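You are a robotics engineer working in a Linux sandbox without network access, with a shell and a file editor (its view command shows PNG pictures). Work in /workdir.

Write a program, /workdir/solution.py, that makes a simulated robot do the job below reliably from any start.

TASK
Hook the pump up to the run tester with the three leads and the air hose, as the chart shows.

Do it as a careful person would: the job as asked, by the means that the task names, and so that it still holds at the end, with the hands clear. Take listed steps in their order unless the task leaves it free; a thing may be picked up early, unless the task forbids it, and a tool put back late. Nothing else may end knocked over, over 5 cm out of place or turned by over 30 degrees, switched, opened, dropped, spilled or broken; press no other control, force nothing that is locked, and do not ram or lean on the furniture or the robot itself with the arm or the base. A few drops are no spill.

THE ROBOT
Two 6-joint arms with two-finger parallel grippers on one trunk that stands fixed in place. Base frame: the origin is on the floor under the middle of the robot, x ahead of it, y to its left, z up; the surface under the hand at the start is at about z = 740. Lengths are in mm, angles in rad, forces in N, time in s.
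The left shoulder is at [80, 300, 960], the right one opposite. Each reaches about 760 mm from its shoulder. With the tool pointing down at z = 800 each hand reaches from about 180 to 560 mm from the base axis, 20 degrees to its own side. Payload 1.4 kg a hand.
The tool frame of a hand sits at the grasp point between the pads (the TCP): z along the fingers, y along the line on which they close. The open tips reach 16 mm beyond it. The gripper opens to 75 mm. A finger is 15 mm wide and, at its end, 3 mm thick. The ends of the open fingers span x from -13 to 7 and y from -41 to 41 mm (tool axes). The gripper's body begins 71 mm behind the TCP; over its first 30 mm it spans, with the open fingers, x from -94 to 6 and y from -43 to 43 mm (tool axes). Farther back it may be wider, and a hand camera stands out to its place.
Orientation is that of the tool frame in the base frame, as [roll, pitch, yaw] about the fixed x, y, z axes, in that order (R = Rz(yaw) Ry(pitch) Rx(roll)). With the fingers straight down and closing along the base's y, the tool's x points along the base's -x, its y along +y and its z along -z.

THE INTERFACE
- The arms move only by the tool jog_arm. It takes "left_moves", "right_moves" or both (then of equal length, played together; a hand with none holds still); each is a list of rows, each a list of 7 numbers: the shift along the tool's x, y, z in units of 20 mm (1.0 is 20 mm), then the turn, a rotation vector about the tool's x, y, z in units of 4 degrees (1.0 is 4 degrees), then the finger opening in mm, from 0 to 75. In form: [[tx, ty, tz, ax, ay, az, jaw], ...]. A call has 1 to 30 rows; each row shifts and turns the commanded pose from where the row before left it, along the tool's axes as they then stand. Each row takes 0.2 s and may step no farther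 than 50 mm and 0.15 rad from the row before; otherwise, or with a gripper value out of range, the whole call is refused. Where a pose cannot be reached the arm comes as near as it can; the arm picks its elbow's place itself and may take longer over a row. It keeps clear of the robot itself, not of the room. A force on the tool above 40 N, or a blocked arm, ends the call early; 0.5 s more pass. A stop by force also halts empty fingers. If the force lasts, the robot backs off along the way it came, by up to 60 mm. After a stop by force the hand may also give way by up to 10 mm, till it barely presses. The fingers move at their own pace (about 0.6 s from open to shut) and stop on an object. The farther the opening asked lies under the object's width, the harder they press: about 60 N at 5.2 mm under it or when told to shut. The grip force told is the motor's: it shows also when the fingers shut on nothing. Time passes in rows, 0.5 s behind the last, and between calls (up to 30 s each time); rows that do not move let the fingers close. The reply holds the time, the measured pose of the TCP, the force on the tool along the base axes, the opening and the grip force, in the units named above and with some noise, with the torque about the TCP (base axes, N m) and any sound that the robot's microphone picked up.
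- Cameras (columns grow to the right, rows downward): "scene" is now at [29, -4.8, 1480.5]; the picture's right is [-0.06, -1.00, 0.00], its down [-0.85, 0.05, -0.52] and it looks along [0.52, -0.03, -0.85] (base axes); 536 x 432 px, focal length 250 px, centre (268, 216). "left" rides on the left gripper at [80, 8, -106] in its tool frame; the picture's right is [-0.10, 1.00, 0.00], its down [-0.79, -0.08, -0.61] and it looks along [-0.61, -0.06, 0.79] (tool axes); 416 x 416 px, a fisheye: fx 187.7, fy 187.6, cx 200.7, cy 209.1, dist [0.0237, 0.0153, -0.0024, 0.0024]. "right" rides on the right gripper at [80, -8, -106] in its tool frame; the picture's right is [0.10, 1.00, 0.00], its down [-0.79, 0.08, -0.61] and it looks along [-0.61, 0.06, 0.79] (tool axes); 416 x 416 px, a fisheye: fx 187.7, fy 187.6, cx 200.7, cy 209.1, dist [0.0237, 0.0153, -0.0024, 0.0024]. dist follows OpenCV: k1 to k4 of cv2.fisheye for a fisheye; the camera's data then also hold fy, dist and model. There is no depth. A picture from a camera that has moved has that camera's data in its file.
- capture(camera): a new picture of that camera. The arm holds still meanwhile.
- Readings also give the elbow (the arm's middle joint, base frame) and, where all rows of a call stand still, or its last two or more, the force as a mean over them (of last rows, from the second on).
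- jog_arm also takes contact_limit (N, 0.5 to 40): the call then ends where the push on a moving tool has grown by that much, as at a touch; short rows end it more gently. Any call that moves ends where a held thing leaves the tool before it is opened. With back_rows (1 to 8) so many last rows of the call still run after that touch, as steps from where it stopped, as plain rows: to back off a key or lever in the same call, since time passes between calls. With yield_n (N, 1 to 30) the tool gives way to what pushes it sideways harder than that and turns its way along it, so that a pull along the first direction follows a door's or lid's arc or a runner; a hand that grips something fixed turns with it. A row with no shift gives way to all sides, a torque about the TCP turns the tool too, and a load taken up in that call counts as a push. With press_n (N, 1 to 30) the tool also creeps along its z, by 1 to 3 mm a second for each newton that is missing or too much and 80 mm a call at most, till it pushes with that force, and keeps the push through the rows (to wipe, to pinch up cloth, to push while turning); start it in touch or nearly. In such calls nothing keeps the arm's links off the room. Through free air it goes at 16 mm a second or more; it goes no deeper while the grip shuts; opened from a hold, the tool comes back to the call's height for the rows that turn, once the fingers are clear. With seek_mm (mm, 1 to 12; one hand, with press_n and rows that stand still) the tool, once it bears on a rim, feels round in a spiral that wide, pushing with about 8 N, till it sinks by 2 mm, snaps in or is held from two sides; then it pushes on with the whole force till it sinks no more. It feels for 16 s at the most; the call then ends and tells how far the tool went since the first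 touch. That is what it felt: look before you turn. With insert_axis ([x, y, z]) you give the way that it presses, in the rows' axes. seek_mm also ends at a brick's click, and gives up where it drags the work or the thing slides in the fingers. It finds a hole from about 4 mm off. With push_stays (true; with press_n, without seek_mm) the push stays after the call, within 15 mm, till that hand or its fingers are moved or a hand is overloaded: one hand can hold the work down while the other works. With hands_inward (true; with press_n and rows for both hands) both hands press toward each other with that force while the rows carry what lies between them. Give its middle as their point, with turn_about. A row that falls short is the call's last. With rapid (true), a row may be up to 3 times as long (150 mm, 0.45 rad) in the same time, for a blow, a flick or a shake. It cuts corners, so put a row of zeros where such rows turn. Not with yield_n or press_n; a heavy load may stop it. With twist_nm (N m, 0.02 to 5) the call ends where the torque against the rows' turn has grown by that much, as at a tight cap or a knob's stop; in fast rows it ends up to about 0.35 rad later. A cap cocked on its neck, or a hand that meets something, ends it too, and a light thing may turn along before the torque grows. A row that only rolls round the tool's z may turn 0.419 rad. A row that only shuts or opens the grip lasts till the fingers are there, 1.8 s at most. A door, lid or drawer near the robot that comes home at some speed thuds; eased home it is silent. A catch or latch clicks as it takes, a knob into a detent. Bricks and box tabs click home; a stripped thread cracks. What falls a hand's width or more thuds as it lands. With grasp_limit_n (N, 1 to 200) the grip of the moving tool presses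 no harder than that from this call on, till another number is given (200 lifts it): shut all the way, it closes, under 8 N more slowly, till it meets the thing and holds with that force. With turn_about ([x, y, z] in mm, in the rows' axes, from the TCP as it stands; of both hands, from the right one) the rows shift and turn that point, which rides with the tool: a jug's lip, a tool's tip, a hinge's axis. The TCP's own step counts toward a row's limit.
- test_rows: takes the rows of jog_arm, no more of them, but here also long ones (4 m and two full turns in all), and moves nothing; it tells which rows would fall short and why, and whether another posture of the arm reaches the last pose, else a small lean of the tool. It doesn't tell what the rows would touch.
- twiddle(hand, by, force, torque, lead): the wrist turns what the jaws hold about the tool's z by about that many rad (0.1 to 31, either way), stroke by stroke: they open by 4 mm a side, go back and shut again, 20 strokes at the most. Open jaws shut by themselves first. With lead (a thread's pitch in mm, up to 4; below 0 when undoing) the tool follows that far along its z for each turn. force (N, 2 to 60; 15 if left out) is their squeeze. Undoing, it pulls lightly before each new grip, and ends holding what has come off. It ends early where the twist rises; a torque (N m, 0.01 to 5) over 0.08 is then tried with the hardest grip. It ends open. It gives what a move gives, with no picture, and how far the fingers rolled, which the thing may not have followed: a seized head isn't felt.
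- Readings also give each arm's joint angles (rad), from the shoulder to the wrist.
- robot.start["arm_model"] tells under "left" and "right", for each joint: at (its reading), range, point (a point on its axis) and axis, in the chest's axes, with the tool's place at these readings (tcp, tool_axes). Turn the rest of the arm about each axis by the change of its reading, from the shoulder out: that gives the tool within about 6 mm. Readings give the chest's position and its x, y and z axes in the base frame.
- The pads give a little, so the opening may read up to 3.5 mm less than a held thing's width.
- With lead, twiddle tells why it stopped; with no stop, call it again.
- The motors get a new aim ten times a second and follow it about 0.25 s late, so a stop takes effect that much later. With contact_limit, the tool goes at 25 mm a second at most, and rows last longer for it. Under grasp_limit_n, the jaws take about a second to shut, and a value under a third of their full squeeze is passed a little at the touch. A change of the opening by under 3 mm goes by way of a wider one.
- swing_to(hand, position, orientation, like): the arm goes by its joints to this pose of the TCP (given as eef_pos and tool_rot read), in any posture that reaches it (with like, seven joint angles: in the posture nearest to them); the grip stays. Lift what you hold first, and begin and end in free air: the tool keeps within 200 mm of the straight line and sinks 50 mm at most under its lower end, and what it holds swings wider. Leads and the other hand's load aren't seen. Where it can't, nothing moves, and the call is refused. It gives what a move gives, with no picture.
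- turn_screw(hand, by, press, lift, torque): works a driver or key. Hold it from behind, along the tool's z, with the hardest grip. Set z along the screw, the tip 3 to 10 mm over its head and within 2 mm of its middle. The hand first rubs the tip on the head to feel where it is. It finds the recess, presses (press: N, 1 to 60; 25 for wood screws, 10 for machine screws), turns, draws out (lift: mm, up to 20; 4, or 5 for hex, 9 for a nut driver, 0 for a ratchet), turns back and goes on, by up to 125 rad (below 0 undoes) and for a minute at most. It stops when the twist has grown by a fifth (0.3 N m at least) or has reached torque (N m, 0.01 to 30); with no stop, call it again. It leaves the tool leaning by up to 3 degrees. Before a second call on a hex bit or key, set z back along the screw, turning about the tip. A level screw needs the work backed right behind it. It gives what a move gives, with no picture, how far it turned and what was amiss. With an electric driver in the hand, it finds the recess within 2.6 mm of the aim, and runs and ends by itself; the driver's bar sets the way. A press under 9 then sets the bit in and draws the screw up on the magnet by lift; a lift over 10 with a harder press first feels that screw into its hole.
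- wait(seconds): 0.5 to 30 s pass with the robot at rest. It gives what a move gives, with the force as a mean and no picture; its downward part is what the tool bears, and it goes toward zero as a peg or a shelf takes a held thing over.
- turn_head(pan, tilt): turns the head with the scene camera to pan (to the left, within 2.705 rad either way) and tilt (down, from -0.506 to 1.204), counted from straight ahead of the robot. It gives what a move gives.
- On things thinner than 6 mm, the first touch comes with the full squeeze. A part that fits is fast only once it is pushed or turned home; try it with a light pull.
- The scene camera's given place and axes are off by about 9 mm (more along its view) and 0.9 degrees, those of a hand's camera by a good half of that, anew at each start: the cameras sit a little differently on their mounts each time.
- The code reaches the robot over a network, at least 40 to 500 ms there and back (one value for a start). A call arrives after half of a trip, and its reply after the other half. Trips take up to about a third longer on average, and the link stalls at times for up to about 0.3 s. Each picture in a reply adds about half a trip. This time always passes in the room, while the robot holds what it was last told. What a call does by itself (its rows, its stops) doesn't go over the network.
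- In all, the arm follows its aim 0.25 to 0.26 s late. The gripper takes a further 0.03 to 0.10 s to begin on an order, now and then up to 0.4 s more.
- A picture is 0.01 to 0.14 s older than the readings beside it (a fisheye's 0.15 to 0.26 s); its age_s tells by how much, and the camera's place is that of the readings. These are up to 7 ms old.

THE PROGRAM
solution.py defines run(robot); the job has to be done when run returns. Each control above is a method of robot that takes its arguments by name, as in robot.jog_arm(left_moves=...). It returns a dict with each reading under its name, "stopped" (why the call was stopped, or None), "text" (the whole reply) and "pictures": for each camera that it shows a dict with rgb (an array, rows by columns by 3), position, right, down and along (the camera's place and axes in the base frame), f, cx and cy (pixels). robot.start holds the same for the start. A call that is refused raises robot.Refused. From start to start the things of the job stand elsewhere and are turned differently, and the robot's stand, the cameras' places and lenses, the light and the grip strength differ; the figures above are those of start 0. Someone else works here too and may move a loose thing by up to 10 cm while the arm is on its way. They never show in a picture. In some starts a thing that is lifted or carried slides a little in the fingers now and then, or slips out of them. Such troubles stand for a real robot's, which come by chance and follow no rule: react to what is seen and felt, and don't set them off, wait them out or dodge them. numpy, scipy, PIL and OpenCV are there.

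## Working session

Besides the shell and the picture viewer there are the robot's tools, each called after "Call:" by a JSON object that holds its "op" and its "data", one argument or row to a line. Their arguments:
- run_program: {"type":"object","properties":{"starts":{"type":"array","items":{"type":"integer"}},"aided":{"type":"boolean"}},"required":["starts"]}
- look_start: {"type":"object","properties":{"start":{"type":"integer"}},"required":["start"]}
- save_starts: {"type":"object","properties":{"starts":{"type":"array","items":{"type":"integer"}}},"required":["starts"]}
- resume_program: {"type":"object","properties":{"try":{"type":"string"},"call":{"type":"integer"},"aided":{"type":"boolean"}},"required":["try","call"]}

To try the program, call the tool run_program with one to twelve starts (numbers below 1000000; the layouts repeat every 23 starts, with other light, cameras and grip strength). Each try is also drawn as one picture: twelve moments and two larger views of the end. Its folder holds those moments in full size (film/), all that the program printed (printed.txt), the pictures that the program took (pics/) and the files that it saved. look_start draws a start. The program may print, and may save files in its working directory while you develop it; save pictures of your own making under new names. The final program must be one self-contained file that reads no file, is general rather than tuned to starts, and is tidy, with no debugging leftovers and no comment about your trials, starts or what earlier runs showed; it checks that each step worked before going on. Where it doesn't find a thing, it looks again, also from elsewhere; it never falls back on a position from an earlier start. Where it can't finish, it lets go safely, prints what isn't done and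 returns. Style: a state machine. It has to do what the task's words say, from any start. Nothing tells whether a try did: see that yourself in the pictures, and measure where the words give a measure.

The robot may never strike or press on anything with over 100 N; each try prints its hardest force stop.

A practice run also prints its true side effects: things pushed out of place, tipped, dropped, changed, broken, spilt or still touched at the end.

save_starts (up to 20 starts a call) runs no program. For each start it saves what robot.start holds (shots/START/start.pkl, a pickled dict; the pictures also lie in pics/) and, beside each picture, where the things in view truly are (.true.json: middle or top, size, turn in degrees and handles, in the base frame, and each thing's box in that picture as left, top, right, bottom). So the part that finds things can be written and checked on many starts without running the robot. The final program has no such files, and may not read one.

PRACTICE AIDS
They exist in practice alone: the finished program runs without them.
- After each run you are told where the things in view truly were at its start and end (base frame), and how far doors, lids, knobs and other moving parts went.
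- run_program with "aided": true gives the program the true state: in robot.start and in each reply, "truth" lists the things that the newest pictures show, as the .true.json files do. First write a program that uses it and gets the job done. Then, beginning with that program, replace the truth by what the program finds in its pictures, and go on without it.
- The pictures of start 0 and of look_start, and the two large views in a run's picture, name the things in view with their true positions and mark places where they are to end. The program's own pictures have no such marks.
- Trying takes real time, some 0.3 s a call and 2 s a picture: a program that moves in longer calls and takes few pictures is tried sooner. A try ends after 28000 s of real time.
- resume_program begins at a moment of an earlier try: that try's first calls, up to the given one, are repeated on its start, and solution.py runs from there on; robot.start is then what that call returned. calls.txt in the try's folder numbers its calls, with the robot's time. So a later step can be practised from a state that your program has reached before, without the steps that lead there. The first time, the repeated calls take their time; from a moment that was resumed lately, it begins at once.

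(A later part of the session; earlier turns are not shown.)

```bash
cd /workdir; cat dev/trace_job.py dev/mk.sh dev/brief.py dev/aims.py; ls dev; ls runs | tail -20
```

```text
"dev wrapper: runs core.Job with logging"
from harness import *
import core, copy
from core import *
def slim(v):
    w=copy.copy(v); w.rgb=v.rgb.astype('u1'); w.free=v.free.astype('u1'); return w
class Enough(BaseException): pass
STATES='find_panels calibrate survey search fish inspect pick lay_down bring measure enter push withdraw release set_aside put_down get_clear verify give_up'.split()
def main(robot,limit=2500,patch=None):
    sys.stdout=open('out.txt','w',buffering=1); spy=Spy(robot); log=[]; t0=time.time(); job=Job(spy); cur=['']; last={}
    if patch: patch(job,spy)
    def pl(p): return f"{p.kind} {p.arm.name} cost {p.cost:.0f} plug {pstr(p.handle)} open {p.opening} lean {np.degrees(np.arcsin(p.grasp[0,2])):.0f} gx {p.grasp[0,3]:.1f} -> {pstr(p.target) if p.target is not None else job.lead.labels[p.panel]}" if p else 'None'
    def true(P):
        c=(P@shift(-12))[:3,3]; T=[t for t in spy.truth if 'plug' in t['name'] and job.lead.name.split()[0].replace('air','hose') in t['name']]
        if not T: return ''
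        t=min(T,key=lambda t:np.linalg.norm(np.array(t['centre'])-c))
        return f"true d {np.array(t['centre'])-c} z {t['centre'][2]} yaw {t.get('yaw')} tilt {t.get('tilt')}"
    def wrap(cls,name,after=None,state=False):
        f=getattr(cls,name)
        def g(*a,**k):
            if state and name=='survey' and spy.t>limit: raise Enough()
            if state: cur[0]=name; print(f'== {name} #{spy.n} t={spy.t:.0f} real={time.time()-t0:.0f}',job.lead.name)
            try: r=f(*a,**k)
            except Exception as e:
                if state and not isinstance(e,Setback): traceback.print_exc(file=sys.stdout)
                raise
            if after: after(r,*a)
            return r
        g.__name__=name; setattr(cls,name,g)
    def keep(v,who):
        log.append(dict(tag=cur[0],view=slim(v),who=who,n=spy.n,truth=spy.truth,lead=job.lead.name,plan=job.plan and {k:(job.panels.index(x) if k=='panel' and x else x) for k,x in vars(job.plan).items() if k!='arm'},
             panels=[p.pose for p in job.panels],arms=[dict(camera=a.camera,bias=a.bias,fit=a.fit,pose=a.pose,angles=a.angles,balance=a.balance,opening=a.opening) for a in job.arms],plugged=[[job.panels.index(p) for p in l.plugged] for l in job.leads],failures=job.planner and list(job.planner.failures)))
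    wrap(Arm,'look',lambda r,s:keep(r,s.name)); wrap(Job,'look_over',lambda r,s:keep(r,'scene'))
    after=dict(
      calibrate=lambda r,s:[print(' ',a.name,len(a.sightings),a.fit,pstr(p.pose),np.abs(a.tip_errors()).max(1),'misfit %.1f'%np.abs(a.misfit()).max()) for a,p in zip(s.arms,s.panels)],
      survey=lambda r,s:r==s.inspect and print('  aim',s.lead.name,pstr(s.aim[1]),s.aim[0].name),
      search=lambda r,s:r==s.inspect and print('  aim',s.lead.name,pstr(s.aim[1]),s.aim[0].name),
      inspect=lambda r,s:(print('  plan',pl(s.plan)),print('  ',true(s.plan.handle))), fish=lambda r,s:print('  plan',pl(s.plan)),
      pick=lambda r,s:print('  opening',s.plan.arm.opening,'grasp',pstr(s.plan.grasp)),
      set_aside=lambda r,s:s.plan.target is not None and print('  aside',pstr(s.plan.target)),
      measure=lambda r,s:print('  socket',pstr(s.socket),'d',(s.socket-s.lead.socket(s.plan.panel))[:3,3],true(s.held())))
    for n in STATES: wrap(Job,n,after.get(n),True)
    wrap(core,'seat_of',lambda r,*a:print('  held','None' if r is None else 'z%.1f/p%.0f'%((r@shift(-12))[2,3],rotvec(r)[1])))
    wrap(Panel,'align',lambda r,*a:cur[0]=='measure' and print('  match %.2f'%r[1]))
    wrap(Arm,'touch_down',lambda r,s,goal:(last.update(goal=goal),print('  touch',(s.pose-goal)[:3,3],rotvec(inv(goal)@s.pose))))
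    wrap(Arm,'press',lambda r,s,*a:cur[0]=='pick' and print('  pressed',(s.pose-last['goal'])[:3,3]))
    wrap(Arm,'settle',lambda r,s,*a:cur[0]=='enter' and print('   settled',pstr(inv(job.socket)@job.held())))
    wrap(Job,'bear',lambda r,s,sh,F=0:print('   #%d bear'%spy.n,np.array(sh),F,'->',pstr(inv(job.socket)@job.held()),spy.last[s.plan.arm.name+'_force'],s.plan.arm.opening,s.plan.arm.sounds))
    try: job.run()
    except Enough: print('time cap')
    except Exception: traceback.print_exc(file=sys.stdout)
    finally:
        msg=f"real {time.time()-t0:.0f} t {spy.t:.0f} calls {spy.n} pics {spy.npic} plugged {[len(l.plugged) for l in job.leads]} setbacks {[l.setbacks for l in job.leads]} rounds {job.rounds}"
        print(msg); pickle.dump(log,open('log.pkl','wb')); sys.stdout.close(); sys.stdout=sys.__stdout__; print(msg)
#!/bin/bash
cd /workdir; python3 dev/build.py
cat > solution.py <<F
import sys; sys.path.insert(0,'/workdir/dev')
import trace_job
def run(robot): trace_job.main(robot,${1:-2500})
F
echo "# $(md5sum dev/core.py)" >> solution.py
import sys,re,glob
runs=[r.split('/')[-1] for a in sys.argv[1:] for r in sorted(glob.glob(f'/workdir/runs/{a}*' if '_' not in a else f'/workdir/runs/{a}'))]
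for run in runs:
    print('#####',run); out=''; F=None
    for l in open(f'/workdir/runs/{run}/out.txt'):
        l=l.rstrip(); f=lambda s:re.sub(r'\[(-?\d+)\.\d (-?\d+)\.\d \d+\.\d \| (-?\d+)\.\d [-\d. ]+\]',r'(\1,\2,\3)',s)
        if l.startswith('== survey'): out+='\n'+l.split()[2]
        elif l.startswith('  aim'): aim=' '+f(l[6:]).replace(' lead','').replace('air ','').replace('left','L').replace('right','R'); out+=' '+aim.split()[0][:4]
        elif l.startswith('  plan'): out+=' '+re.sub(r' open [\d.]+| gx [-\d.]+| plug(?= \()| -> $','',f(l[7:]+' ')).replace('left','L').replace('right','R').replace(' cost ','').replace(' lean 49','').replace('lean ','l').replace(' -> ','>').rstrip('-> ')
        elif l.startswith('  opening'): out+=' o%.0f'%float(l.split()[1])
        elif l.startswith('  aside'): out+=' aside'+f(l[8:])
        elif l.startswith('== release'): out+=f' OK{F}'
        elif l.startswith('== enter'): F=None
        elif l.startswith('== withdraw'): out+=' miss'+last
        elif l.startswith(('== search','== fish','== verify','== put_down')): out+=' '+l.split()[1].upper()
        elif l.startswith('  held'): out+=' '+l[7:].replace('/p0','')
        elif ' bear ' in l:
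            m=re.search(r'\] (\d+) -> \[(\S+) (\S+) (\S+)',l); last='%s(%.0f,%.0f,%.0f)'%(m[1],*map(float,m.groups()[1:]))
            if F is None and l.endswith("'snap']"): F=m[1]
        elif l.startswith('   <'):
            for k in ('thud','pop','blocked','leant','left the tool','above 40','fell short'):
                if k in l: out+=f' <{k}>'
        elif not l.startswith((' ','==')): out+=' !! '+l[:90 if l.startswith('real') else 60]+(aim if l.startswith('inspect') else '')
    print(out.lstrip('\n'))
import sys,re,glob,numpy as np
sys.path.insert(0,'/workdir/dev')
from lib import PUMP
OFF=dict(U1=50,U2=22,Z2=-6,OUT=-38,START=-240,LINE=-276,NEUTRAL=-312,FLOW=-360)
nums=lambda s:[float(x) for x in re.findall(r'-?\d+\.?\d*',s)]
def rows(run):
    px,py=PUMP[int(run.split('start')[1])%23]; R=[]; r=None
    for l in open(f'/workdir/runs/{run}/out.txt'):
        if l.startswith('  plan plug'): arm=l.split()[2][0].upper(); lab=l.split()[-1]; k=0
        elif l.startswith('== measure'): n=int(l.split()[2][1:])
        elif l.startswith('  held'): held=l.split()[1]
        elif l.startswith('  match'): match=l.split()[1]
        elif l.startswith('  socket') and 'true' in l:
            a=nums(l); S=np.array(a[:3]); d=np.array(a[6:9]); td=np.array(a[9:12]); yaw=(a[13]+180)%180-90; tilt=a[14]
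            r=dict(run=run,n=n,arm=arm,lab=lab,k=k,d=d,err=td-(np.array([px-56.5,py+OFF[lab],802])-S),yaw=yaw,tilt=tilt,held=held,match=match,out='?',y=py+OFF[lab],x=px,bears=[],sy=a[3]); R.append(r); k+=1
        elif l.startswith('   settled') and r: r['set']=nums(l)
        elif ' bear ' in l and r: r['bears'].append(nums(l.split('->')[1])[:3])
        elif l.startswith('== withdraw') and r: r['out']='miss'
        elif l.startswith('== release') and r: r['out']='OK'
    return R
if __name__=='__main__':
    np.set_printoptions(precision=1,suppress=True,floatmode='fixed')
    for a in sys.argv[2:]:
      for run in sorted(glob.glob(f'/workdir/runs/{a}*')):
        for r in rows(run.split('/')[-1]):
            if r['k']<=int(sys.argv[1]) or r['out']=='OK': print(r['run'][-2:],r['n'],r['arm'],r['lab'][:4],r['k'],'d',r['d'],'err',r['err'],'yaw %.0f'%r['yaw'],r['match'],'set',np.array(r['set'][:3]),'b0',np.array(r['bears'][0]),r['out'])
__pycache__
aims.py
ana_k.py
ana_k2.py
brief.py
build.py
cand
cands.py
core.py
det
detcache.py
deteval.py
detset.py
exp1.py
exp_ins.py
exp_k.py
exp_obs.py
harness.py
held.pkl
held.py
kin.py
lib.py
mk.sh
mktpl.py
mont.py
panel.py
restore.py
seed.pkl
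show.py
src_v1
t1.py
t10.py
t11.py
t12.py
t13.py
t14.py
t15.py
t16.py
t2.py
t20.py
t21.py
t22.py
t23.py
t24.py
t25.py
t3.py
t30.py
t31.py
t4.py
t5.py
t6.py
t7.py
t8.py
t9.py
tpl1.pkl
tplH.pkl
tpl_pump.pkl
tpl_tester.pkl
trace_job.py
vw.py
013_start0
014_start0
015_start1
016_start0
016_start1
016_start3
016_start6
017_start0
017_start1
017_start4
017_start5
017_start6
017_start9
018_start0
019_start1
019_start12
019_start4
019_start5
019_start6
019_start9
```

```bash
cd /workdir; python3 dev/aims.py 3 019 | cut -c1-150
```

```text
t1 81 L U1 0 d [-1.3 -0.8  0.5] err [-2.0 -0.7  1.0] yaw 4 0.99 set [-17.8   0.5   1.8] b0 [-7.7  0.4 -1.2] OK
t1 124 L LINE 0 d [ 0.2 -0.2  3.4] err [ 1.5 -0.3  0.3] yaw 0 0.97 set [-17.4  -0.1   1.1] b0 [-9.8  0.5 -1.1] OK
t1 166 L Z2 0 d [-0.7  0.0  1.3] err [ 0.7 -0.8  0.8] yaw -6 0.98 set [-18.1  -0.3   0.7] b0 [-7.1  0.4  0.1] OK
t1 207 L STAR 0 d [ 0.1 -0.1  3.0] err [ 1.6 -0.2  1.2] yaw -3 0.94 set [-15.9   0.4   1.5] b0 [-10.2   0.4  -1.2] OK
t1 234 R FLOW 0 d [-0.1  0.2 -1.1] err [ 5.4  0.3 -0.3] yaw 0 0.91 set [-18.0  -0.2   1.3] b0 [-10.7  -1.6  -0.1] OK
t1 280 L OUT 0 d [-0.7  1.7  1.4] err [-1.0  0.0  0.7] yaw -1 0.98 set [-17.9   0.2   0.9] b0 [-7.3 -0.0 -0.7] OK
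t1 308 R NEUT 0 d [-0.4  0.4 -0.1] err [ 2.5 -1.3  0.5] yaw 3 0.86 set [-17.6  -0.1   2.1] b0 [-10.5  -1.1  -0.8] OK
t1 349 L U2 0 d [-0.5  0.9  1.0] err [-2.1 -0.5  0.5] yaw -1 0.94 set [-17.3  -0.0   2.0] b0 [-6.9  0.0 -0.2] OK
12 86 R FLOW 0 d [-1.1  0.0  0.1] err [1.4 0.3 1.3] yaw 1 0.97 set [-17.8  -0.2  -0.2] b0 [-10.1  -1.2  -0.2] OK
12 149 L OUT 0 d [-2.5 -0.4  1.1] err [-4.2 -0.8  2.5] yaw 0 0.97 set [-16.0  -0.7   4.2] b0 [-7.3  1.4 -2.0] OK
12 215 L Z2 0 d [-2.7 -0.2  1.0] err [ 0.7 -0.6  1.7] yaw -1 0.95 set [-17.7  -0.5   1.9] b0 [-8.1  1.1 -1.5] OK
12 242 L STAR 0 d [-2.7  0.5  3.7] err [2.0 0.2 0.6] yaw -2 0.92 set [-17.1  -0.6   1.1] b0 [-10.6   0.7   0.3] OK
12 287 L U1 0 d [-1.6 -0.0  0.4] err [ 2.7  0.2 -0.6] yaw -1 0.93 set [-16.9  -0.6   1.5] b0 [-15.7   1.0  -8.7] miss
12 295 L U1 1 d [-1.5 -1.2  0.7] err [ 2.9 -0.6 -0.0] yaw -2 0.94 set [-16.3  -0.7   5.3] b0 [-10.0  -0.0   1.1] OK
12 338 R LINE 0 d [-1.7 -0.1  0.0] err [-0.7 -0.3  0.4] yaw 1 0.86 set [-17.8   0.5   0.7] b0 [-8.2 -0.5 -0.2] OK
12 398 L U2 0 d [-0.8  0.2  0.0] err [-3.6  0.4  0.3] yaw -2 0.87 set [-18.3   0.2   1.3] b0 [-8.3  0.4 -0.5] OK
12 425 R NEUT 0 d [-1.4 -0.1  0.2] err [-7.5 -0.3  1.8] yaw 0 0.84 set [-17.6   0.1   2.1] b0 [-5.7 -0.6 -0.0] OK
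t4 69 L U1 0 d [-1.1  0.5 -0.1] err [ 1.6 -0.5  0.2] yaw -2 0.99 set [-17.6   0.4   1.9] b0 [-7.3  1.5 -1.4] OK
t4 133 R LINE 0 d [-1.7  0.1 -0.0] err [-2.2  0.2  1.3] yaw 18 0.97 set [-16.8   0.8   2.3] b0 [-8.7 -0.6 -4.5] miss
t4 141 R LINE 1 d [-2.2  2.1  0.4] err [-1.8  0.2  1.0] yaw 18 0.97 set [-16.8   0.5   5.3] b0 [-10.7  -1.0  -2.6] miss
t4 156 R LINE 2 d [-2.0  1.9  0.5] err [-1.6 -0.3  1.6] yaw 15 0.97 set [-15.6   3.2   3.3] b0 [-11.0   3.1  -4.7] miss
t4 164 R LINE 3 d [-2.3  2.2  0.5] err [-2.2  0.2  1.7] yaw 18 0.97 set [-16.2  -1.7   3.6] b0 [-10.9  -3.1  -3.8] miss
t4 190 R LINE 0 d [-1.4  0.0  0.3] err [ 2.2 -0.6  0.0] yaw 1 0.96 set [-17.8   0.3   1.8] b0 [-11.0   0.1  -0.8] OK
t4 217 L Z2 0 d [-1.4  0.5  0.1] err [-0.5  0.3  0.9] yaw 2 0.99 set [-17.9   0.6   1.8] b0 [-12.4  -0.9  -5.3] miss
t4 225 L Z2 1 d [-2.4 -1.4  0.3] err [-0.1 -0.6  0.4] yaw 3 0.99 set [-18.0   0.4   3.9] b0 [-11.7  -0.5  -1.3] miss
t4 235 L Z2 2 d [-2.5 -1.5  0.3] err [-0.7 -0.7  0.8] yaw 3 0.99 set [-16.5   2.6   2.7] b0 [-8.0  3.1 -2.4] OK
t4 263 L STAR 0 d [-1.3  1.2  1.7] err [0.0 0.1 0.6] yaw -3 0.95 set [-17.6   0.6   1.8] b0 [-12.7  -2.6  -2.0] miss
t4 273 L STAR 1 d [-3.9 -0.9  2.5] err [-0.7 -0.1  1.6] yaw -4 0.95 set [-16.6  -1.4  10.2] b0 [-10.3  -0.9  -1.3] miss
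t4 288 L STAR 2 d [-4.1 -0.9  2.5] err [-0.8  0.2  0.9] yaw -3 0.95 set [-17.3   3.2   3.3] b0 [-9.9  1.4 -0.9] miss
t4 303 L STAR 3 d [-4.3 -0.6  2.6] err [-0.9  0.3  0.8] yaw 1 0.95 set [-18.5  -1.5   0.5] b0 [-9.8 -4.3 -1.9] miss
t4 337 L STAR 0 d [-1.4  1.1  2.1] err [-3.2  0.4  1.5] yaw 1 0.95 set [-17.3  -0.2   1.4] b0 [-10.0  -1.7  -0.7] miss
t4 352 L STAR 1 d [-3.8 -0.7  2.3] err [-3.2 -0.4  1.4] yaw 1 0.95 set [-17.1  -0.9   4.9] b0 [-7.6 -1.4  2.1] miss
t4 367 L STAR 2 d [-3.9 -0.3  2.5] err [-3.6  0.0  1.4] yaw 2 0.95 set [-17.0   1.5   2.7] b0 [-7.5  2.3 -0.5] OK
t4 393 R FLOW 0 d [-0.6 -0.3 -0.4] err [2.8 0.2 0.7] yaw 0 0.91 set [-18.7  -1.8  -1.5] b0 [-15.9  -1.3 -11.3] miss
t4 400 R FLOW 1 d [-1.8  1.6 -0.0] err [1.7 0.7 0.2] yaw 1 0.92 set [-17.4   0.4   5.4] b0 [-14.8  -0.1  -6.9] miss
t4 408 R FLOW 2 d [-1.5  1.5 -0.1] err [2.0 0.7 1.1] yaw 1 0.92 set [-17.6   3.1   1.9] b0 [-15.0   1.8  -7.8] miss
t4 416 R FLOW 3 d [-1.5  1.4 -0.1] err [1.8 0.3 0.5] yaw 1 0.92 set [-16.6  -2.2   2.5] b0 [-11.5  -3.1  -1.5] OK
t4 444 R OUT 0 d [-1.0  0.8  1.8] err [ 1.4 -0.6  1.3] yaw 1 0.97 set [-17.1   0.8   3.2] b0 [-13.8   2.4  -3.4] miss
t4 454 R OUT 1 d [-3.3 -4.5  2.0] err [ 0.9 -7.4  1.0] yaw 1 0.94 set [-17.8   0.5   6.7] b0 [-9.3  3.9 -1.4] OK
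t4 480 R NEUT 0 d [-1.5  0.1 -0.3] err [0.7 0.3 0.8] yaw 5 0.86 set [-18.2  -0.7   0.7] b0 [-7.7 -0.6 -2.1] OK
t4 507 R U2 0 d [-1.5  0.2  1.0] err [-1.0 -0.3  0.3] yaw 3 0.94 set [-16.9   1.6   6.3] b0 [-10.9   2.0  -0.7] miss
t4 522 R U2 1 d [-3.5  2.1  1.6] err [-1.2 -0.2  0.1] yaw 5 0.94 set [-15.7   0.4   8.6] b0 [-9.1  0.3  2.5] OK
t5 124 L U2 0 d [-1.8  0.1 -0.1] err [-2.1  1.2  1.4] yaw -1 0.97 set [-18.2   0.4   0.6] b0 [-8.1  0.7 -1.8] OK
t5 150 R NEUT 0 d [-1.5  0.7 -0.7] err [-1.8  0.8  1.3] yaw 1 0.98 set [-17.2  -1.1   0.7] b0 [-8.3 -0.2 -2.9] OK
t5 176 L Z2 0 d [-2.8 -0.6  1.1] err [-1.4  0.8  1.4] yaw -1 0.96 set [-17.5  -0.1   0.8] b0 [-7.9  1.2 -1.6] OK
t5 201 L STAR 0 d [-2.7  0.4  5.9] err [0.2 0.9 1.1] yaw -2 0.92 set [-18.3   0.1   0.7] b0 [-12.5  -2.2   2.0] miss
t5 210 L STAR 1 d [-3.9 -1.8  6.2] err [0.2 0.8 1.8] yaw -2 0.93 set [-18.1  -0.4   5.5] b0 [-11.3  -0.1  -3.7] miss
t5 218 L STAR 2 d [-3.8 -2.4  6.3] err [0.5 1.1 1.9] yaw -1 0.93 set [-17.7   2.3   3.9] b0 [-11.3   0.6  -4.6] miss
t5 226 L STAR 3 d [-4.0 -2.3  6.7] err [-0.4  1.3  2.2] yaw -2 0.93 set [-17.6  -2.7   1.5] b0 [-11.1  -3.8   0.1] miss
t5 258 L STAR 0 d [-2.7 -1.1  5.5] err [2.9 0.8 0.6] yaw 0 0.90 set [-17.7   0.2   2.5] b0 [-10.4   2.0  -1.5] OK
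t5 284 L U1 0 d [-1.9 -0.2  0.0] err [1.1 0.7 0.9] yaw 0 0.95 set [-18.7   0.5   1.2] b0 [-6.5  1.3 -1.3] OK
t5 310 L LINE 0 d [-1.8  0.1  6.9] err [2.7 0.7 1.6] yaw 0 0.88 set [-17.1  -1.2   4.0] b0 [-15.3  -3.2  -4.2] miss
t5 320 L LINE 1 d [-3.0 -1.9  6.0] err [2.1 0.4 4.3] yaw 38 0.89 set [-17.2  -1.6   7.6] b0 [-12.0  -0.6   0.7] miss
t5 332 L LINE 2 d [-2.9 -1.8  7.0] err [2.1 0.6 4.7] yaw 38 0.88 set [-16.9   1.4   5.6] b0 [-11.9   0.3  -2.8] miss
t5 342 L LINE 3 d [-2.9 -2.1  6.7] err [1.9 0.5 4.6] yaw 38 0.89 set [-18.6  -2.4   1.2] b0 [-11.8  -4.0  -1.7] miss
t5 373 L LINE 0 d [-1.7  0.2  6.9] err [1.0 0.9 1.8] yaw -1 0.87 set [-17.4  -0.1   3.4] b0 [-13.6  -2.7   0.5] miss
t5 383 L LINE 1 d [-3.1 -1.7  7.2] err [1.5 1.2 1.8] yaw -1 0.91 set [-18.3  -2.0   7.3] b0 [-12.4   0.9  -1.8] miss
t5 392 L LINE 2 d [-2.6 -1.5  7.2] err [1.1 0.8 1.2] yaw -1 0.90 set [-18.3   2.6   1.2] b0 [-12.8   1.4  -1.5] miss
t5 402 L LINE 3 d [-2.8 -1.8  7.0] err [1.1 0.8 2.0] yaw -4 0.90 set [-18.3  -2.3   2.5] b0 [-12.0  -4.9  -3.3] miss
t5 430 L LINE 0 d [-1.8  0.1  6.4] err [2.3 1.2 0.8] yaw 6 0.87 set [-18.1  -0.1   3.0] b0 [-14.5  -1.8  -0.6] miss
t5 440 L LINE 1 d [-3.2 -2.5  7.0] err [1.6 0.4 1.5] yaw 5 0.89 set [-17.5  -1.8   5.8] b0 [-13.3   0.8  -2.0] miss
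t5 450 L LINE 2 d [-3.0 -2.0  7.2] err [1.6 0.9 1.2] yaw 6 0.91 set [-16.1   0.6   7.7] b0 [-13.2   0.2  -3.1] miss
t5 460 L LINE 3 d [-3.5 -2.6  7.0] err [2.1 1.0 0.9] yaw 6 0.90 set [-17.0  -2.5   3.4] b0 [-12.7  -4.4  -3.6] miss
t5 489 L LINE 0 d [-1.1  0.4  6.3] err [0.7 1.2 0.7] yaw 0 0.90 set [-17.2  -0.8   3.5] b0 [-13.2  -2.4  -4.4] miss
t5 498 L LINE 1 d [-2.9 -2.1  7.3] err [-0.5  0.6  0.9] yaw -1 0.91 set [-16.6  -1.8   7.2] b0 [-11.4   0.2  -0.9] miss
t5 513 L LINE 2 d [-3.3 -2.4  7.1] err [0.3 0.8 2.0] yaw -1 0.91 set [-17.9   1.8   4.7] b0 [-8.8  3.6 -1.9] miss
t5 523 L LINE 3 d [-3.4 -2.5  6.9] err [0.4 0.3 1.4] yaw 0 0.91 set [-18.4  -2.2   1.7] b0 [-10.7  -3.2  -2.5] miss
t6 87 L Z2 0 d [-2.1  0.9  1.0] err [-5.0  0.2  1.4] yaw -1 0.97 set [-17.6  -0.1   2.2] b0 [-6.1  0.7 -1.3] OK
t6 114 L STAR 0 d [-3.6  1.3  4.9] err [-2.3  0.8  1.7] yaw -1 0.95 set [-17.3  -0.6   3.7] b0 [-11.4  -2.2  -1.8] miss
t6 129 L STAR 1 d [-5.9 -0.7  5.9] err [-2.6  0.5  2.0] yaw -1 0.96 set [-18.7  -0.2   4.8] b0 [-9.6  0.2 -0.8] miss
t6 144 L STAR 2 d [-5.8 -0.7  6.1] err [-2.6  0.2  2.0] yaw -1 0.97 set [-17.3   2.8   3.4] b0 [-9.1  0.7 -2.0] miss
t6 159 L STAR 3 d [ 4.1 -4.7  6.1] err [ 6.7 -3.4  1.9] yaw -2 0.95 set [-19.8  -0.8  -0.2] b0 [-18.5  -4.2  -5.3] miss
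t6 188 L STAR 0 d [-5.6 -0.8  6.4] err [1.7 0.2 2.1] yaw -3 0.95 set [-18.3   0.8   0.0] b0 [-12.9  -1.5  -5.1] miss
t6 198 L STAR 1 d [-3.6 -1.1  5.8] err [ 3.0 -0.2  2.3] yaw -4 0.96 set [-17.9  -0.2   5.7] b0 [-14.6  -2.1  -2.7] miss
t6 208 L STAR 2 d [ 4.7 -4.7  7.0] err [11.4 -3.5  2.4] yaw -4 0.93 set [-23.1   2.5  -0.4] b0 [-21.4   1.7  -6.7] miss
t6 216 L STAR 3 d [-2.2  1.8  6.8] err [2.5 0.8 2.5] yaw -3 0.94 set [-17.8  -2.8   2.5] b0 [-16.3  -5.3  -4.4] miss
t6 244 L STAR 0 d [-5.1 -0.8  6.5] err [ 2.7 -0.2  2.6] yaw 13 0.94 set [-18.0  -1.0   1.0] b0 [-13.9  -2.2  -3.6] miss
t6 256 L STAR 1 d [-5.5 -0.4  5.7] err [1.7 1.0 2.7] yaw 15 0.95 set [-16.0  -1.3   9.0] b0 [-13.7  -1.4  -1.2] miss
t6 266 L STAR 2 d [ 3.2 -3.8  7.1] err [11.3 -3.1  3.6] yaw 16 0.93 set [-22.2   2.1  -1.4] b0 [-21.0   1.1  -6.8] miss
t6 274 L STAR 3 d [ 5.2 -2.8  8.0] err [11.2 -3.9  3.8] yaw 13 0.91 set [-23.6  -0.1   0.9] b0 [-22.1  -6.8  -6.2] miss
t6 303 L U1 0 d [-0.6  1.7  1.4] err [2.9 0.3 0.7] yaw -2 0.96 set [-17.6  -0.0   2.0] b0 [-9.2  0.6  0.1] OK
t6 373 R LINE 0 d [-1.6  0.5  0.1] err [-6.6  0.6  1.7] yaw -1 0.97 set [-18.1   0.2   2.5] b0 [-7.4  1.8 -1.0] miss
t6 388 R LINE 1 d [-2.4  2.8  0.6] err [-6.4  0.8  1.5] yaw -1 0.97 set [-18.6   0.7   4.8] b0 [-6.7  0.8  2.1] miss
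t6 403 R LINE 2 d [-2.3  2.6  0.6] err [-6.8  0.1  2.0] yaw 0 0.97 set [-18.7   2.6   1.6] b0 [-6.7  2.5 -1.1] miss
t6 418 R LINE 3 d [-2.2  2.5  0.5] err [-5.9  0.4  2.1] yaw 0 0.97 set [-16.6  -2.2   3.3] b0 [-6.9 -2.1 -0.2] OK
t6 444 R FLOW 0 d [-1.1  1.1  0.2] err [0.8 0.4 1.2] yaw 0 0.94 set [-18.6  -0.5   1.4] b0 [-14.7  -0.7  -9.3] miss
t6 452 R FLOW 1 d [-1.3  2.0  0.2] err [1.5 0.7 1.1] yaw 1 0.93 set [-16.8   0.4   5.0] b0 [-14.8  -0.9  -5.8] miss
t6 460 R FLOW 2 d [-1.7  1.1  0.4] err [0.7 0.6 1.6] yaw 0 0.94 set [-17.2   3.3   2.0] b0 [-14.4   2.2  -6.7] miss
t6 468 R FLOW 3 d [-1.0  1.5  0.6] err [1.3 0.5 1.3] yaw 0 0.94 set [-17.9  -2.8   2.4] b0 [-10.3  -2.9  -1.1] OK
t6 495 R OUT 0 d [-1.5  0.2  3.1] err [-0.6 -0.9  1.6] yaw 1 0.95 set [-17.0   1.5   3.2] b0 [-9.6 -0.8 -1.1] OK
t9 123 L Z2 0 d [-2.5  0.5  1.9] err [-3.0 -0.6  0.9] yaw -1 0.97 set [-18.9  -0.5   0.5] b0 [-6.8  0.2 -0.9] OK
t9 182 R FLOW 0 d [-2.5 -0.2  0.4] err [-3.1 -0.9  2.2] yaw -1 0.97 set [-16.5   0.3   3.0] b0 [-6.4  0.0 -1.1] OK
t9 301 L OUT 0 d [-2.1  0.7  2.4] err [-5.4 -0.5  1.2] yaw -10 0.96 set [-17.7  -0.8   1.1] b0 [-7.5  1.0 -4.2] miss
t9 310 L OUT 1 d [-2.2 -1.1  2.2] err [-5.1 -1.1  0.4] yaw -9 0.96 set [-18.2  -0.7   3.5] b0 [-7.3 -0.2  0.2] miss
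t9 325 L OUT 2 d [-1.6  0.4  2.2] err [-5.1 -0.2  1.2] yaw -9 0.96 set [-18.5   2.7   1.3] b0 [-4.7  0.6  2.5] miss
t9 340 L OUT 3 d [-2.1 -0.4  2.4] err [-5.7 -0.6  0.7] yaw -9 0.96 set [-17.7  -3.0   1.7] b0 [-8.3 -1.6 -3.2] miss
t9 414 L U1 0 d [-1.3 -0.9  1.8] err [-1.0 -0.1  0.8] yaw 17 0.96 set [-17.3  -0.3   2.6] b0 [-10.3   1.0  -0.5] OK
```

```bash
cd /workdir; python3 dev/brief.py 019
```

```text
##### 019_start1
#54 red move L30 (416,211,-103) l0>(394,140,-60) o11
#69 red plug L-10 (384,145,-91)>U1 o11 z-1.8 OK15
#95 red move L75 (459,202,-108) l0>(394,210,-60) o11
#112 red plug L-1 (394,210,-56)>LINE o11 z-1.8 OK12
#137 purp pull L96 (502,452,118) l-20>(338,315,118) o3
#154 purp plug L-9 (384,249,-81)>Z2 o11 z0.0 OK12
#179 purp pull L91 (383,213,125) l0>(338,315,125) o2
#195 purp plug L-2 (385,252,-51)>START o11 z-1.2 OK12
#220 hose plug R-4 (334,24,102)>FLOW o14 z-1.5 OK15
#248 hose move R44 (377,34,98) l25>(450,-35,-30) o14
#266 hose plug L-8 (467,-17,27)>OUT o14 z-2.2 OK15
#294 blue plug R-2 (385,-118,107)>NEUTRAL o11 z-1.8 OK12
#321 blue move R34 (336,-131,97) l0>(394,-70,0) o11
#337 blue plug L-10 (398,-74,-4)>U2 o11 z-2.0 OK15
#363 VERIFY !! All eight plugs are home. !! real 1762 t 883 calls 370 pics 61 plugged [2, 2, 2, 2] setbacks [0, 0, 0, 0] rounds 15
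##### 019_start12
#58 hose move R88 (489,-125,117) l-20>(422,-315,30) o14
#75 hose plug R-5 (448,-161,82)>FLOW o14 z-2.2 OK15
#99 hose move R114 (385,-265,-3) l0>(394,35,0) o14
#115 hose pull L122 (307,-67,64) l0>(394,105,64) o4
#134 hose plug L-6 (463,56,-52)>OUT o14 z-3.0 OK18
#164 purp move L49 (566,383,-77) l20>(422,245,60) o11
#184 purp pull L102 (474,273,47)>(366,245,47) o2
#202 purp plug L-8 (424,241,23)>Z2 o11 z-2.2 OK15
#229 purp plug L-0 (386,312,79)>START o11 z-0.8 OK12
#255 red move L45 (379,337,-124) l20>(394,280,60) o11
#274 red plug L-9 (388,277,60)>U1 o11 z-0.8 miss0(-16,1,-9) z-0.2 OK12
#308 red move L131 (410,353,175) l-25>(338,175,60) o11
#324 red plug R-3 (333,183,114)>LINE o11 z-1.0 OK12
#351 blue pull L129 (447,9,47) l0>(366,175,47) o2
#369 blue plug L-4 (467,-26,40)>U2 !! pick: the fingers came down on something
#383 blue plug L43 (467,-26,41)>U2 o10 z-1.2 OK15
#411 blue plug R-4 (431,212,35)>NEUTRAL o11 z-2.0 OK15 !! time cap !! real 2327 t 1149 calls 439 pics 68 plugged [2, 2, 2, 2] setbacks [0, 1, 0, 0] rounds 17
##### 019_start4
#57 red plug L38 (332,120,-112)>U1 o11 z-1.0 OK12
#82 red move L77 (375,102,-110) l0>(478,350,-30) o11
#99 red move L42 (449,394,99) l0>(394,140,60) o11
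#118 red plug R-6 (399,142,60)>LINE o11 z-0.8 miss0(-9,-1,-4) z-0.2 miss0(-2,-0,-5) z0.2 miss0(-11,3,-5) z-0.2 miss5(-6,-3,-5) !! withdraw: the plug does not go home aside(394,-140,60)
#178 red plug R-6 (393,-145,61)>LINE o11 z-2.0 OK12
#203 purp plug L8 (374,217,-95)>Z2 o11 z-1.2 miss0(-12,-1,-5) z0.0 miss9(-9,-0,-1) z0.0 OK15
#249 purp plug L3 (431,214,-47)>START o11 z-1.5 miss9(-10,-2,-1) z-0.2 miss0(-12,2,-15) z0.5 miss0(-11,1,-7) z0.2 miss0(-12,-1,-10) !! withdraw: the plug does not go home aside(394,-175,-60)
#323 purp plug L3 (395,-179,-74)>START o11 z-2.5 miss0(-12,-2,-7) z0.5 miss0(-10,3,-10) z-0.2 OK18
#382 hose plug R-8 (292,-99,85)>FLOW o13 z-2.2 miss0(-16,-1,-11) z0.0 miss0(-15,-0,-7) z0.0 miss0(-15,2,-8) z0.0 OK18
#431 hose plug R2 (338,-104,86)>OUT o14 z-2.2 miss9(-12,1,-4) z0.0 OK15
#468 blue plug R-6 (295,-172,101)>NEUTRAL o11 z-0.8 OK12
#493 blue plug R14 (249,-179,103)>U2 o11 z-1.5 miss0(-13,-1,-10) z0.0 OK22
#538 VERIFY !! All eight plugs are home. !! real 2214 t 1086 calls 545 pics 76 plugged [2, 2, 2, 2] setbacks [1, 0, 1, 0] rounds 13
##### 019_start5
#58 blue pull L141 (484,-87,96) l-49>(366,70,96) o1
#75 blue pull L140 (370,47,85) l0>(282,105,85) o2
#93 blue move L71 (522,-19,32)>(478,35,-30) o11
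#112 blue plug L-9 (476,40,-29)>U2 o11 z-3.0 OK15
#138 blue plug R-3 (311,188,66)>NEUTRAL o11 z-1.2 OK15
#164 purp plug L-8 (445,350,-65)>Z2 o11 z-2.0 OK12
#189 purp plug L-1 (489,379,-12)>START o11 z-1.5 miss9(-10,-0,3) z-0.2 miss5(-10,0,-4) z0.0 miss0(-11,1,-5) z0.0 miss0(-14,-0,-4) !! withdraw: the plug does not go home aside(394,105,-60)
#246 purp plug L-1 (394,108,-80)>START o11 z-2.0 OK12
#271 red plug L-10 (398,252,-82)>U1 o11 z-2.2 OK12
#297 red plug L0 (353,244,-82)>LINE o11 z-2.2 miss9(-13,-2,-3) z-3.2/p18 z0.2 miss9(-10,1,2) z0.5 miss9(-10,2,-2) z-0.2 miss9(-10,-2,-1) !! withdraw: the plug does not go home aside(394,140,-60) !! lay_down: stopped in row 6 (left hand): the force on the too PUT_DOWN
#360 red plug L0 (394,252,-29)>LINE o11 z-2.8 miss9(-12,-1,1) z0.0 miss9(-10,3,-3) z0.0 miss9(-2,5,-2) z-0.8/p8 z0.2 miss0(-12,-5,-3) !! withdraw: the plug does not go home aside(394,35,-60)
#416 red plug L0 (381,36,-104)>LINE o11 z-2.2 miss9(-12,0,1) z0.0 miss9(-11,3,-3) z0.0 miss9(-11,2,-4) z0.0 miss9(-10,-2,-4) !! withdraw: the plug does not go home aside(478,350,-30)
#476 red plug L0 (480,338,18)>LINE o11 z-2.5 miss5(-12,-2,-5) z0.0 miss0(-14,3,-8) z0.0 miss9(1,6,-2) z0.2 miss0(-13,0,-13) !! withdraw: the plug does not go home aside(394,105,-60) !! time cap !! real 2559 t 1131 calls 543 pics 78 plugged [1, 2, 2, 0] setbacks [5, 0, 1, 0] rounds 13
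##### 019_start6
#58 purp move L87 (439,216,-86)>(478,420,-30) o11
#75 purp plug L-6 (475,426,36)>Z2 o11 z-2.2 OK12
#100 purp plug L4 (411,224,-22)>START o11 z-2.5 miss0(-12,-1,-4) z0.0 miss0(-10,3,-10) z0.0 miss0(-10,0,-8) z0.0 miss0(-18,-4,-5) !! withdraw: the plug does not go home aside(450,350,-30)
#174 purp plug L1 (444,351,-35)>START o11 z-1.5/p6 z0.2 miss0(-13,-2,-5) z-0.2 miss9(-12,-1,-2) z0.0 miss0(-21,2,-7) z0.0 miss0(-16,-5,-4) !! withdraw: the plug does not go home aside(450,420,-30)
#231 purp plug L1 (450,421,-30)>START o11 z-2.8/p8 z-0.2 miss9(-12,-1,-2) z0.5 miss9(-12,-0,-1) z-0.2 miss0(-21,1,-7) z0.0 miss0(-22,-7,-6) !! withdraw: the plug does not go home aside(450,350,-30) !! lay_down: stopped in row 13 (left hand): the force on the to PUT_DOWN
#290 red plug L-8 (372,115,-69)>U1 o11 z-1.8 OK15
#317 red plug L36 (413,131,-69)>LINE !! pick: the fingers came down on something
#329 red move R78 (417,129,-70) l0>(394,70,-30) !! pick: the fingers came down on something
#341 red move L124 (413,131,-71) l25>(422,70,-30) o11
#358 red plug R1 (428,68,-37)>LINE o11 z-3.2 miss0(-12,1,-5) z0.2 miss0(-9,-0,-2) z0.0 miss0(-9,2,-4) z0.0 OK15
#432 hose plug R-6 (335,-81,106)>FLOW o14 z-2.5 miss0(-15,-1,-9) z0.2 miss0(-15,-1,-6) z-0.2 miss0(-14,2,-7) z0.0 OK15
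#482 hose plug R3 (382,-69,87)>OUT o13 z-2.5 OK15
#509 blue move R43 (338,-167,113) l0>(478,-350,30) o11 !! time cap !! real 2392 t 1135 calls 526 pics 76 plugged [2, 0, 1, 2] setbacks [2, 0, 4, 0] rounds 13
##### 019_start9
#58 purp move L85 (518,403,-99) l20>(394,280,60) o12 <thud> <left the tool> !! lay_down: stopped in row 8 (left hand): the held thing left  PUT_DOWN
#71 purp move L87 (564,396,-98) l20>(394,280,60) o12
#90 purp move L131 (517,375,57) l0>(394,35,30) o11
#110 purp plug L-7 (398,45,-61)>Z2 o11 z-1.5 OK15
#137 purp !! inspect: no plug of the purple lead lies here purple (361,288,87) R
#151 hose move R73 (465,-112,54)>(450,-210,60) o14
#169 hose plug R-5 (425,-109,53)>FLOW o14 z-2.8 OK15
#196 hose move R45 (455,-213,41) l25>(422,35,-30) o14
#214 hose pull R98 (350,-42,58) l0>(366,70,58) o4
#231 hose !! inspect: no plug of the air hose lies here hose (451,-144,165) R
#237 hose pull R121 (384,36,74) l0>(394,-175,74) o4
#254 hose move L120 (436,-86,44) l25>(394,-35,-30) !! pick: the fingers came down on something
#267 hose move L165 (437,-86,44) l25>(394,-35,-30) o14
#287 hose plug L-5 (419,-18,28)>OUT o14 z-0.8 miss5(-6,1,-5) z-0.2 miss0(-12,-1,-1) z0.0 miss0(0,-0,2) z0.0 miss0(-9,-2,-4) !! withdraw: the plug does not go home aside(394,-105,-60)
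#360 hose !! inspect: no plug of the air hose lies here hose (457,-128,-36) L
#366 hose pull L104 (283,-37,133) l0>(338,70,133) o5 !! lay_down: the arm fell short PUT_DOWN
#385 red move L55 (359,317,-118) l-20>(394,385,0) o11
#401 red plug L-9 (392,376,-19)>U1 o11 z-1.2 OK12
#427 red move L47 (321,335,-97) l0>(394,385,30) o11
#444 red plug L96 (395,378,38)>LINE !! pick: the fingers came down on something !! time cap !! real 2129 t 1107 calls 454 pics 75 plugged [1, 0, 1, 1] setbacks [1, 0, 2, 5] rounds 20
```

```bash
cd /workdir; cat dev/harness.py; cat dev/exp_ins.py | head -60; ls runs/019_start5; sed -n 195,215p runs/019_start5/calls.txt | cut -c1-220
```

```text
import os; os.environ['OPENBLAS_NUM_THREADS']='1'
import sys,pickle,warnings,time,traceback; warnings.simplefilter('ignore')
import numpy as np
np.set_printoptions(suppress=True,linewidth=220,precision=1)
def pstr(T):
    from scipy.spatial.transform import Rotation
    return f"[{T[0,3]:.1f} {T[1,3]:.1f} {T[2,3]:.1f} | {' '.join('%.1f'%a for a in Rotation.from_matrix(T[:3,:3]).as_euler('ZYX',degrees=True))}]"
class Spy:
    def __init__(s,robot):
        s.robot=robot; s.start=robot.start; s.Refused=robot.Refused; s.log=[]; s.n=0; s.truth={}; s.eat(robot.start); s.npic=0; s.t=0
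    def eat(s,r):
        if r.get('truth'): s.truth=r['truth']
    def __getattr__(s,k):
        f=getattr(s.robot,k)
        def g(**kw):
            r=f(**kw); s.last=r; s.n+=1; s.eat(r); s.t=r.get('t',s.t)
            if k=='capture': s.npic+=1
            extra=[l for l in r['text'].split('\n') if not l.startswith(('t:','left_','right_','chest','head','left joints allow','right joints allow','stops so far'))]
            if k!='capture' and (r['stopped'] or extra): print('   <',s.n,k,{a:b for a,b in kw.items() if 'moves' not in a},extra)
            return r
        return g
def tri(spy,name):
    return [t for t in spy.truth if t['name']==name]
from restore import *
K=np.array([80,80,80,10,10,10.])
def main(robot):
    spy=Spy(robot); job,e=restore(robot,spy,['011_start0','011_start1','011_start4'])
    arm=job.arms[e['who']=='right']; arm.jaw=0.; grasp=e['plan']['grasp']; panel=arm.panel; label=job.label(job.lead,arm)
    view=e['view']; view.rgb=view.rgb.astype('f4'); view.free=view.free.astype('f4')
    found,match=panel.align(view,panel.pose,(1.5,0.5),30)
    socket=found@shift(y=-panel.sockets[label]); socket[:3,3]+=arm.fit[12]/100*(socket-view.pose)[:3,3]; socket[:3,:3]=panel.pose[:3,:3]
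    def plug(): return inv(socket)@arm.pose@inv(grasp)
    def show(tag): print(f'{tag:8}',pstr(plug()),arm.force,arm.opening)
    aim=[None]
    def press(goal,F):
        q=arm.solve([socket@goal@grasp])[0][0]
        _,pts,ax=arm.chain.links(q+arm.bias); tip=(socket@goal@shift(PIN/2))[:3,3]
        new=q+np.cross(ax[0],tip-pts[0])@(socket[:3,0]*F)/1000/K
        P=arm.chain.forward(np.vstack([aim[0],arm.sweep([aim[0],new],4)])); st=inv(P[:-1])@P[1:]
        arm.jog(np.column_stack([st[:,:3,3]/20,rotvec(st)/4,np.zeros(len(st))]).tolist()+arm.still(2)); aim[0]=new
        show(f'{goal[0,3]:.0f} {F}N')
        return 'snap' in arm.reply['text']
    show('start')
    arm.settle(socket@shift(-PIN-4,0,2)@grasp,0.8,3); show('settled')
    aim[0]=arm.angles
    press(shift(-PIN+5,0,2),0)
    for F in (3,6,9,12,15,18,21,24):
        p=plug(); x,y,z=p[:3,3]
        if press(shift(min(x+3,6),y,z),F) or arm.reply['stopped']: break
    press(shift(*plug()[:3,3]),0)
calls.txt
film
film.png
log.pkl
out.txt
pics
printed.txt
solution.py
195 485.4 s jog_arm
196 487.6 s jog_arm
197 489.2 s jog_arm
198 490.5 s jog_arm
199 492.2 s jog_arm
200 499.0 s jog_arm
201 499.9 s jog_arm
202 501.7 s jog_arm
203 501.9 s capture
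204 504.0 s jog_arm
205 505.2 s jog_arm
206 506.3 s jog_arm
207 508.1 s jog_arm
208 509.4 s jog_arm
209 510.7 s jog_arm
210 513.0 s jog_arm
211 514.1 s jog_arm
212 514.3 s capture
213 516.5 s jog_arm
214 517.7 s jog_arm
215 518.8 s jog_arm
```

```bash
cd /workdir; awk '/== bring/{c++} c==4' runs/019_start5/out.txt | head -60 | cut -c1-200
```

```text
== bring #199 t=492 real=929 purple lead
== measure #201 t=500 real=948 purple lead
  held z-1.5/p0
  match 0.92
  socket [533.2 -6.8 803.4 | 1.1 0.0 0.0] d [-2.7  0.4  5.9] true d [ -2.5 -10.3  -0.3] z 798.0 yaw 88.0 tilt 89
== enter #203 t=502 real=954 purple lead
   settled [-22.0 0.5 -3.1 | 0.2 0.2 0.1]
   settled [-18.3 0.1 0.7 | 0.1 0.2 0.1]
   #207 bear [-3.   0.   0.7] 0 -> [-12.5 -2.2 2.0 | -0.9 1.4 0.9] [-4.7, 1.5, 1.4] 10.7 []
   #208 bear [-10.5  -2.2   2. ] 5 -> [-11.3 -1.6 2.8 | -0.7 0.8 0.4] [-6.1, -0.2, 0.7] 10.7 []
   #209 bear [-9.3 -1.6  2.8] 9 -> [-10.4 -0.5 2.7 | -0.2 0.5 0.3] [-13.3, 4.2, 0.5] 10.7 []
== withdraw #209 t=511 real=974 purple lead
== measure #210 t=513 real=981 purple lead
  held z-0.2/p0
  match 0.93
  socket [531.9 -9.1 803.7 | 1.1 0.0 0.0] d [-3.9 -1.8  6.2] true d [-1.2 -8.1  0.1] z 805.0 yaw 88.0 tilt 89
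== enter #212 t=514 real=987 purple lead
   settled [-21.8 0.3 4.8 | 0.1 -0.2 -0.2]
   settled [-18.1 -0.4 5.5 | 0.4 -0.5 -0.4]
   #216 bear [-3  0  4] 0 -> [-11.3 -0.1 -3.7 | -0.7 1.3 1.1] [-4.3, 1.1, 0.0] 10.7 []
   #217 bear [-9.3 -0.1 -3.7] 5 -> [-10.0 0.5 -4.5 | -0.4 0.3 0.7] [-3.6, -1.8, 0.5] 10.7 []
== withdraw #217 t=522 real=1003 purple lead
== measure #218 t=524 real=1007 purple lead
  held z0.0/p0
  match 0.93
  socket [532.1 -9.7 803.8 | 1.1 0.0 0.0] d [-3.8 -2.4  6.3] true d [-1.1 -7.2  0.1] z 807.0 yaw 89.0 tilt 90
== enter #220 t=525 real=1012 purple lead
   settled [-22.0 3.1 2.6 | 0.2 -0.5 -0.1]
   settled [-17.7 2.3 3.9 | 0.2 -0.8 -0.4]
   #225 bear [-3.   2.5  2. ] 0 -> [-11.3 0.6 -4.6 | -0.8 1.3 0.8] [-4.1, 1.3, -0.1] 10.7 []
== withdraw #225 t=532 real=1030 purple lead
== measure #226 t=534 real=1034 purple lead
  held z0.0/p0
  match 0.93
  socket [531.9 -9.5 804.2 | 1.1 0.0 0.0] d [-4.  -2.3  6.7] true d [-1.8 -7.2 -0. ] z 804.0 yaw 88.0 tilt 90
== enter #228 t=535 real=1041 purple lead
   settled [-22.1 -2.8 4.7 | -0.1 -0.6 -0.4]
   settled [-17.6 -2.7 1.5 | 0.1 -0.5 -0.2]
   #233 bear [-3.  -2.5  2. ] 0 -> [-11.1 -3.8 0.1 | -0.7 1.1 0.6] [-2.7, 1.2, 0.5] 10.6 []
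   #234 bear [-9.1 -3.8  0.1] 5 -> [-9.9 -2.9 0.5 | -0.5 0.9 0.5] [-6.0, 1.1, 0.0] 10.6 []
   #235 bear [-7.9 -2.9  0.5] 9 -> [-8.8 -1.8 1.0 | -0.3 0.5 0.4] [-10.2, -0.4, 0.3] 10.6 []
== push #235 t=546 real=1065 purple lead
   #236 bear [-6.8 -1.8  1. ] 12 -> [-8.2 -1.0 0.7 | -0.1 0.5 0.5] [-11.3, -0.4, 0.5] 10.6 []
   #237 bear [-6.2 -1.8  1. ] 15 -> [-8.2 -0.2 -0.3 | -0.1 0.5 0.5] [-14.5, -1.1, 3.5] 10.6 []
   #238 bear [-6.2 -1.8  1. ] 18 -> [-7.9 0.7 -3.7 | -0.1 0.5 0.5] [-17.0, -1.2, 6.2] 10.6 []
   #239 bear [-5.9 -1.8  1. ] 22 -> [-8.3 4.5 -15.0 | 0.1 1.5 0.8] [-16.2, -1.2, 4.4] 10.6 []
   #240 bear [-13.3  -0.9   0.5] 0 -> [-13.6 -0.1 -3.9 | -0.0 0.5 0.2] [1.6, -1.1, -0.9] 10.6 []
== withdraw #240 t=553 real=1082 purple lead
withdraw: the plug does not go home
== set_aside #241 t=554 real=1087 purple lead
  aside [394.0 105.0 746.5 | -60.0 0.0 0.0]
== lay_down #241 t=554 real=1087 purple lead
   < 244 jog_arm {'contact_limit': 7} ["stopped in row 6 (left hand): the force on the tool changed by as much as was asked; the commanded pose now lies on the row's line, as far along as the tool got
  touch [ 3.4 -0.8 -1.7] [-0.1 -0.9  0.3]
== get_clear #244 t=565 real=1120 purple lead
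== survey #246 t=568 real=1129 purple lead
  aim purple lead [396.9 107.4 746.5 | -78.0 0.0 0.0] left
== inspect #248 t=573 real=1142 purple lead
  plan plug left cost -1 plug [394.1 108.3 746.5 | -80.0 0.0 0.0] open 24.0 lean 49 gx -24.1 -> START
   true d [  1.  -11.1  -0.5] z 746.0 yaw 11.0 tilt 90
```

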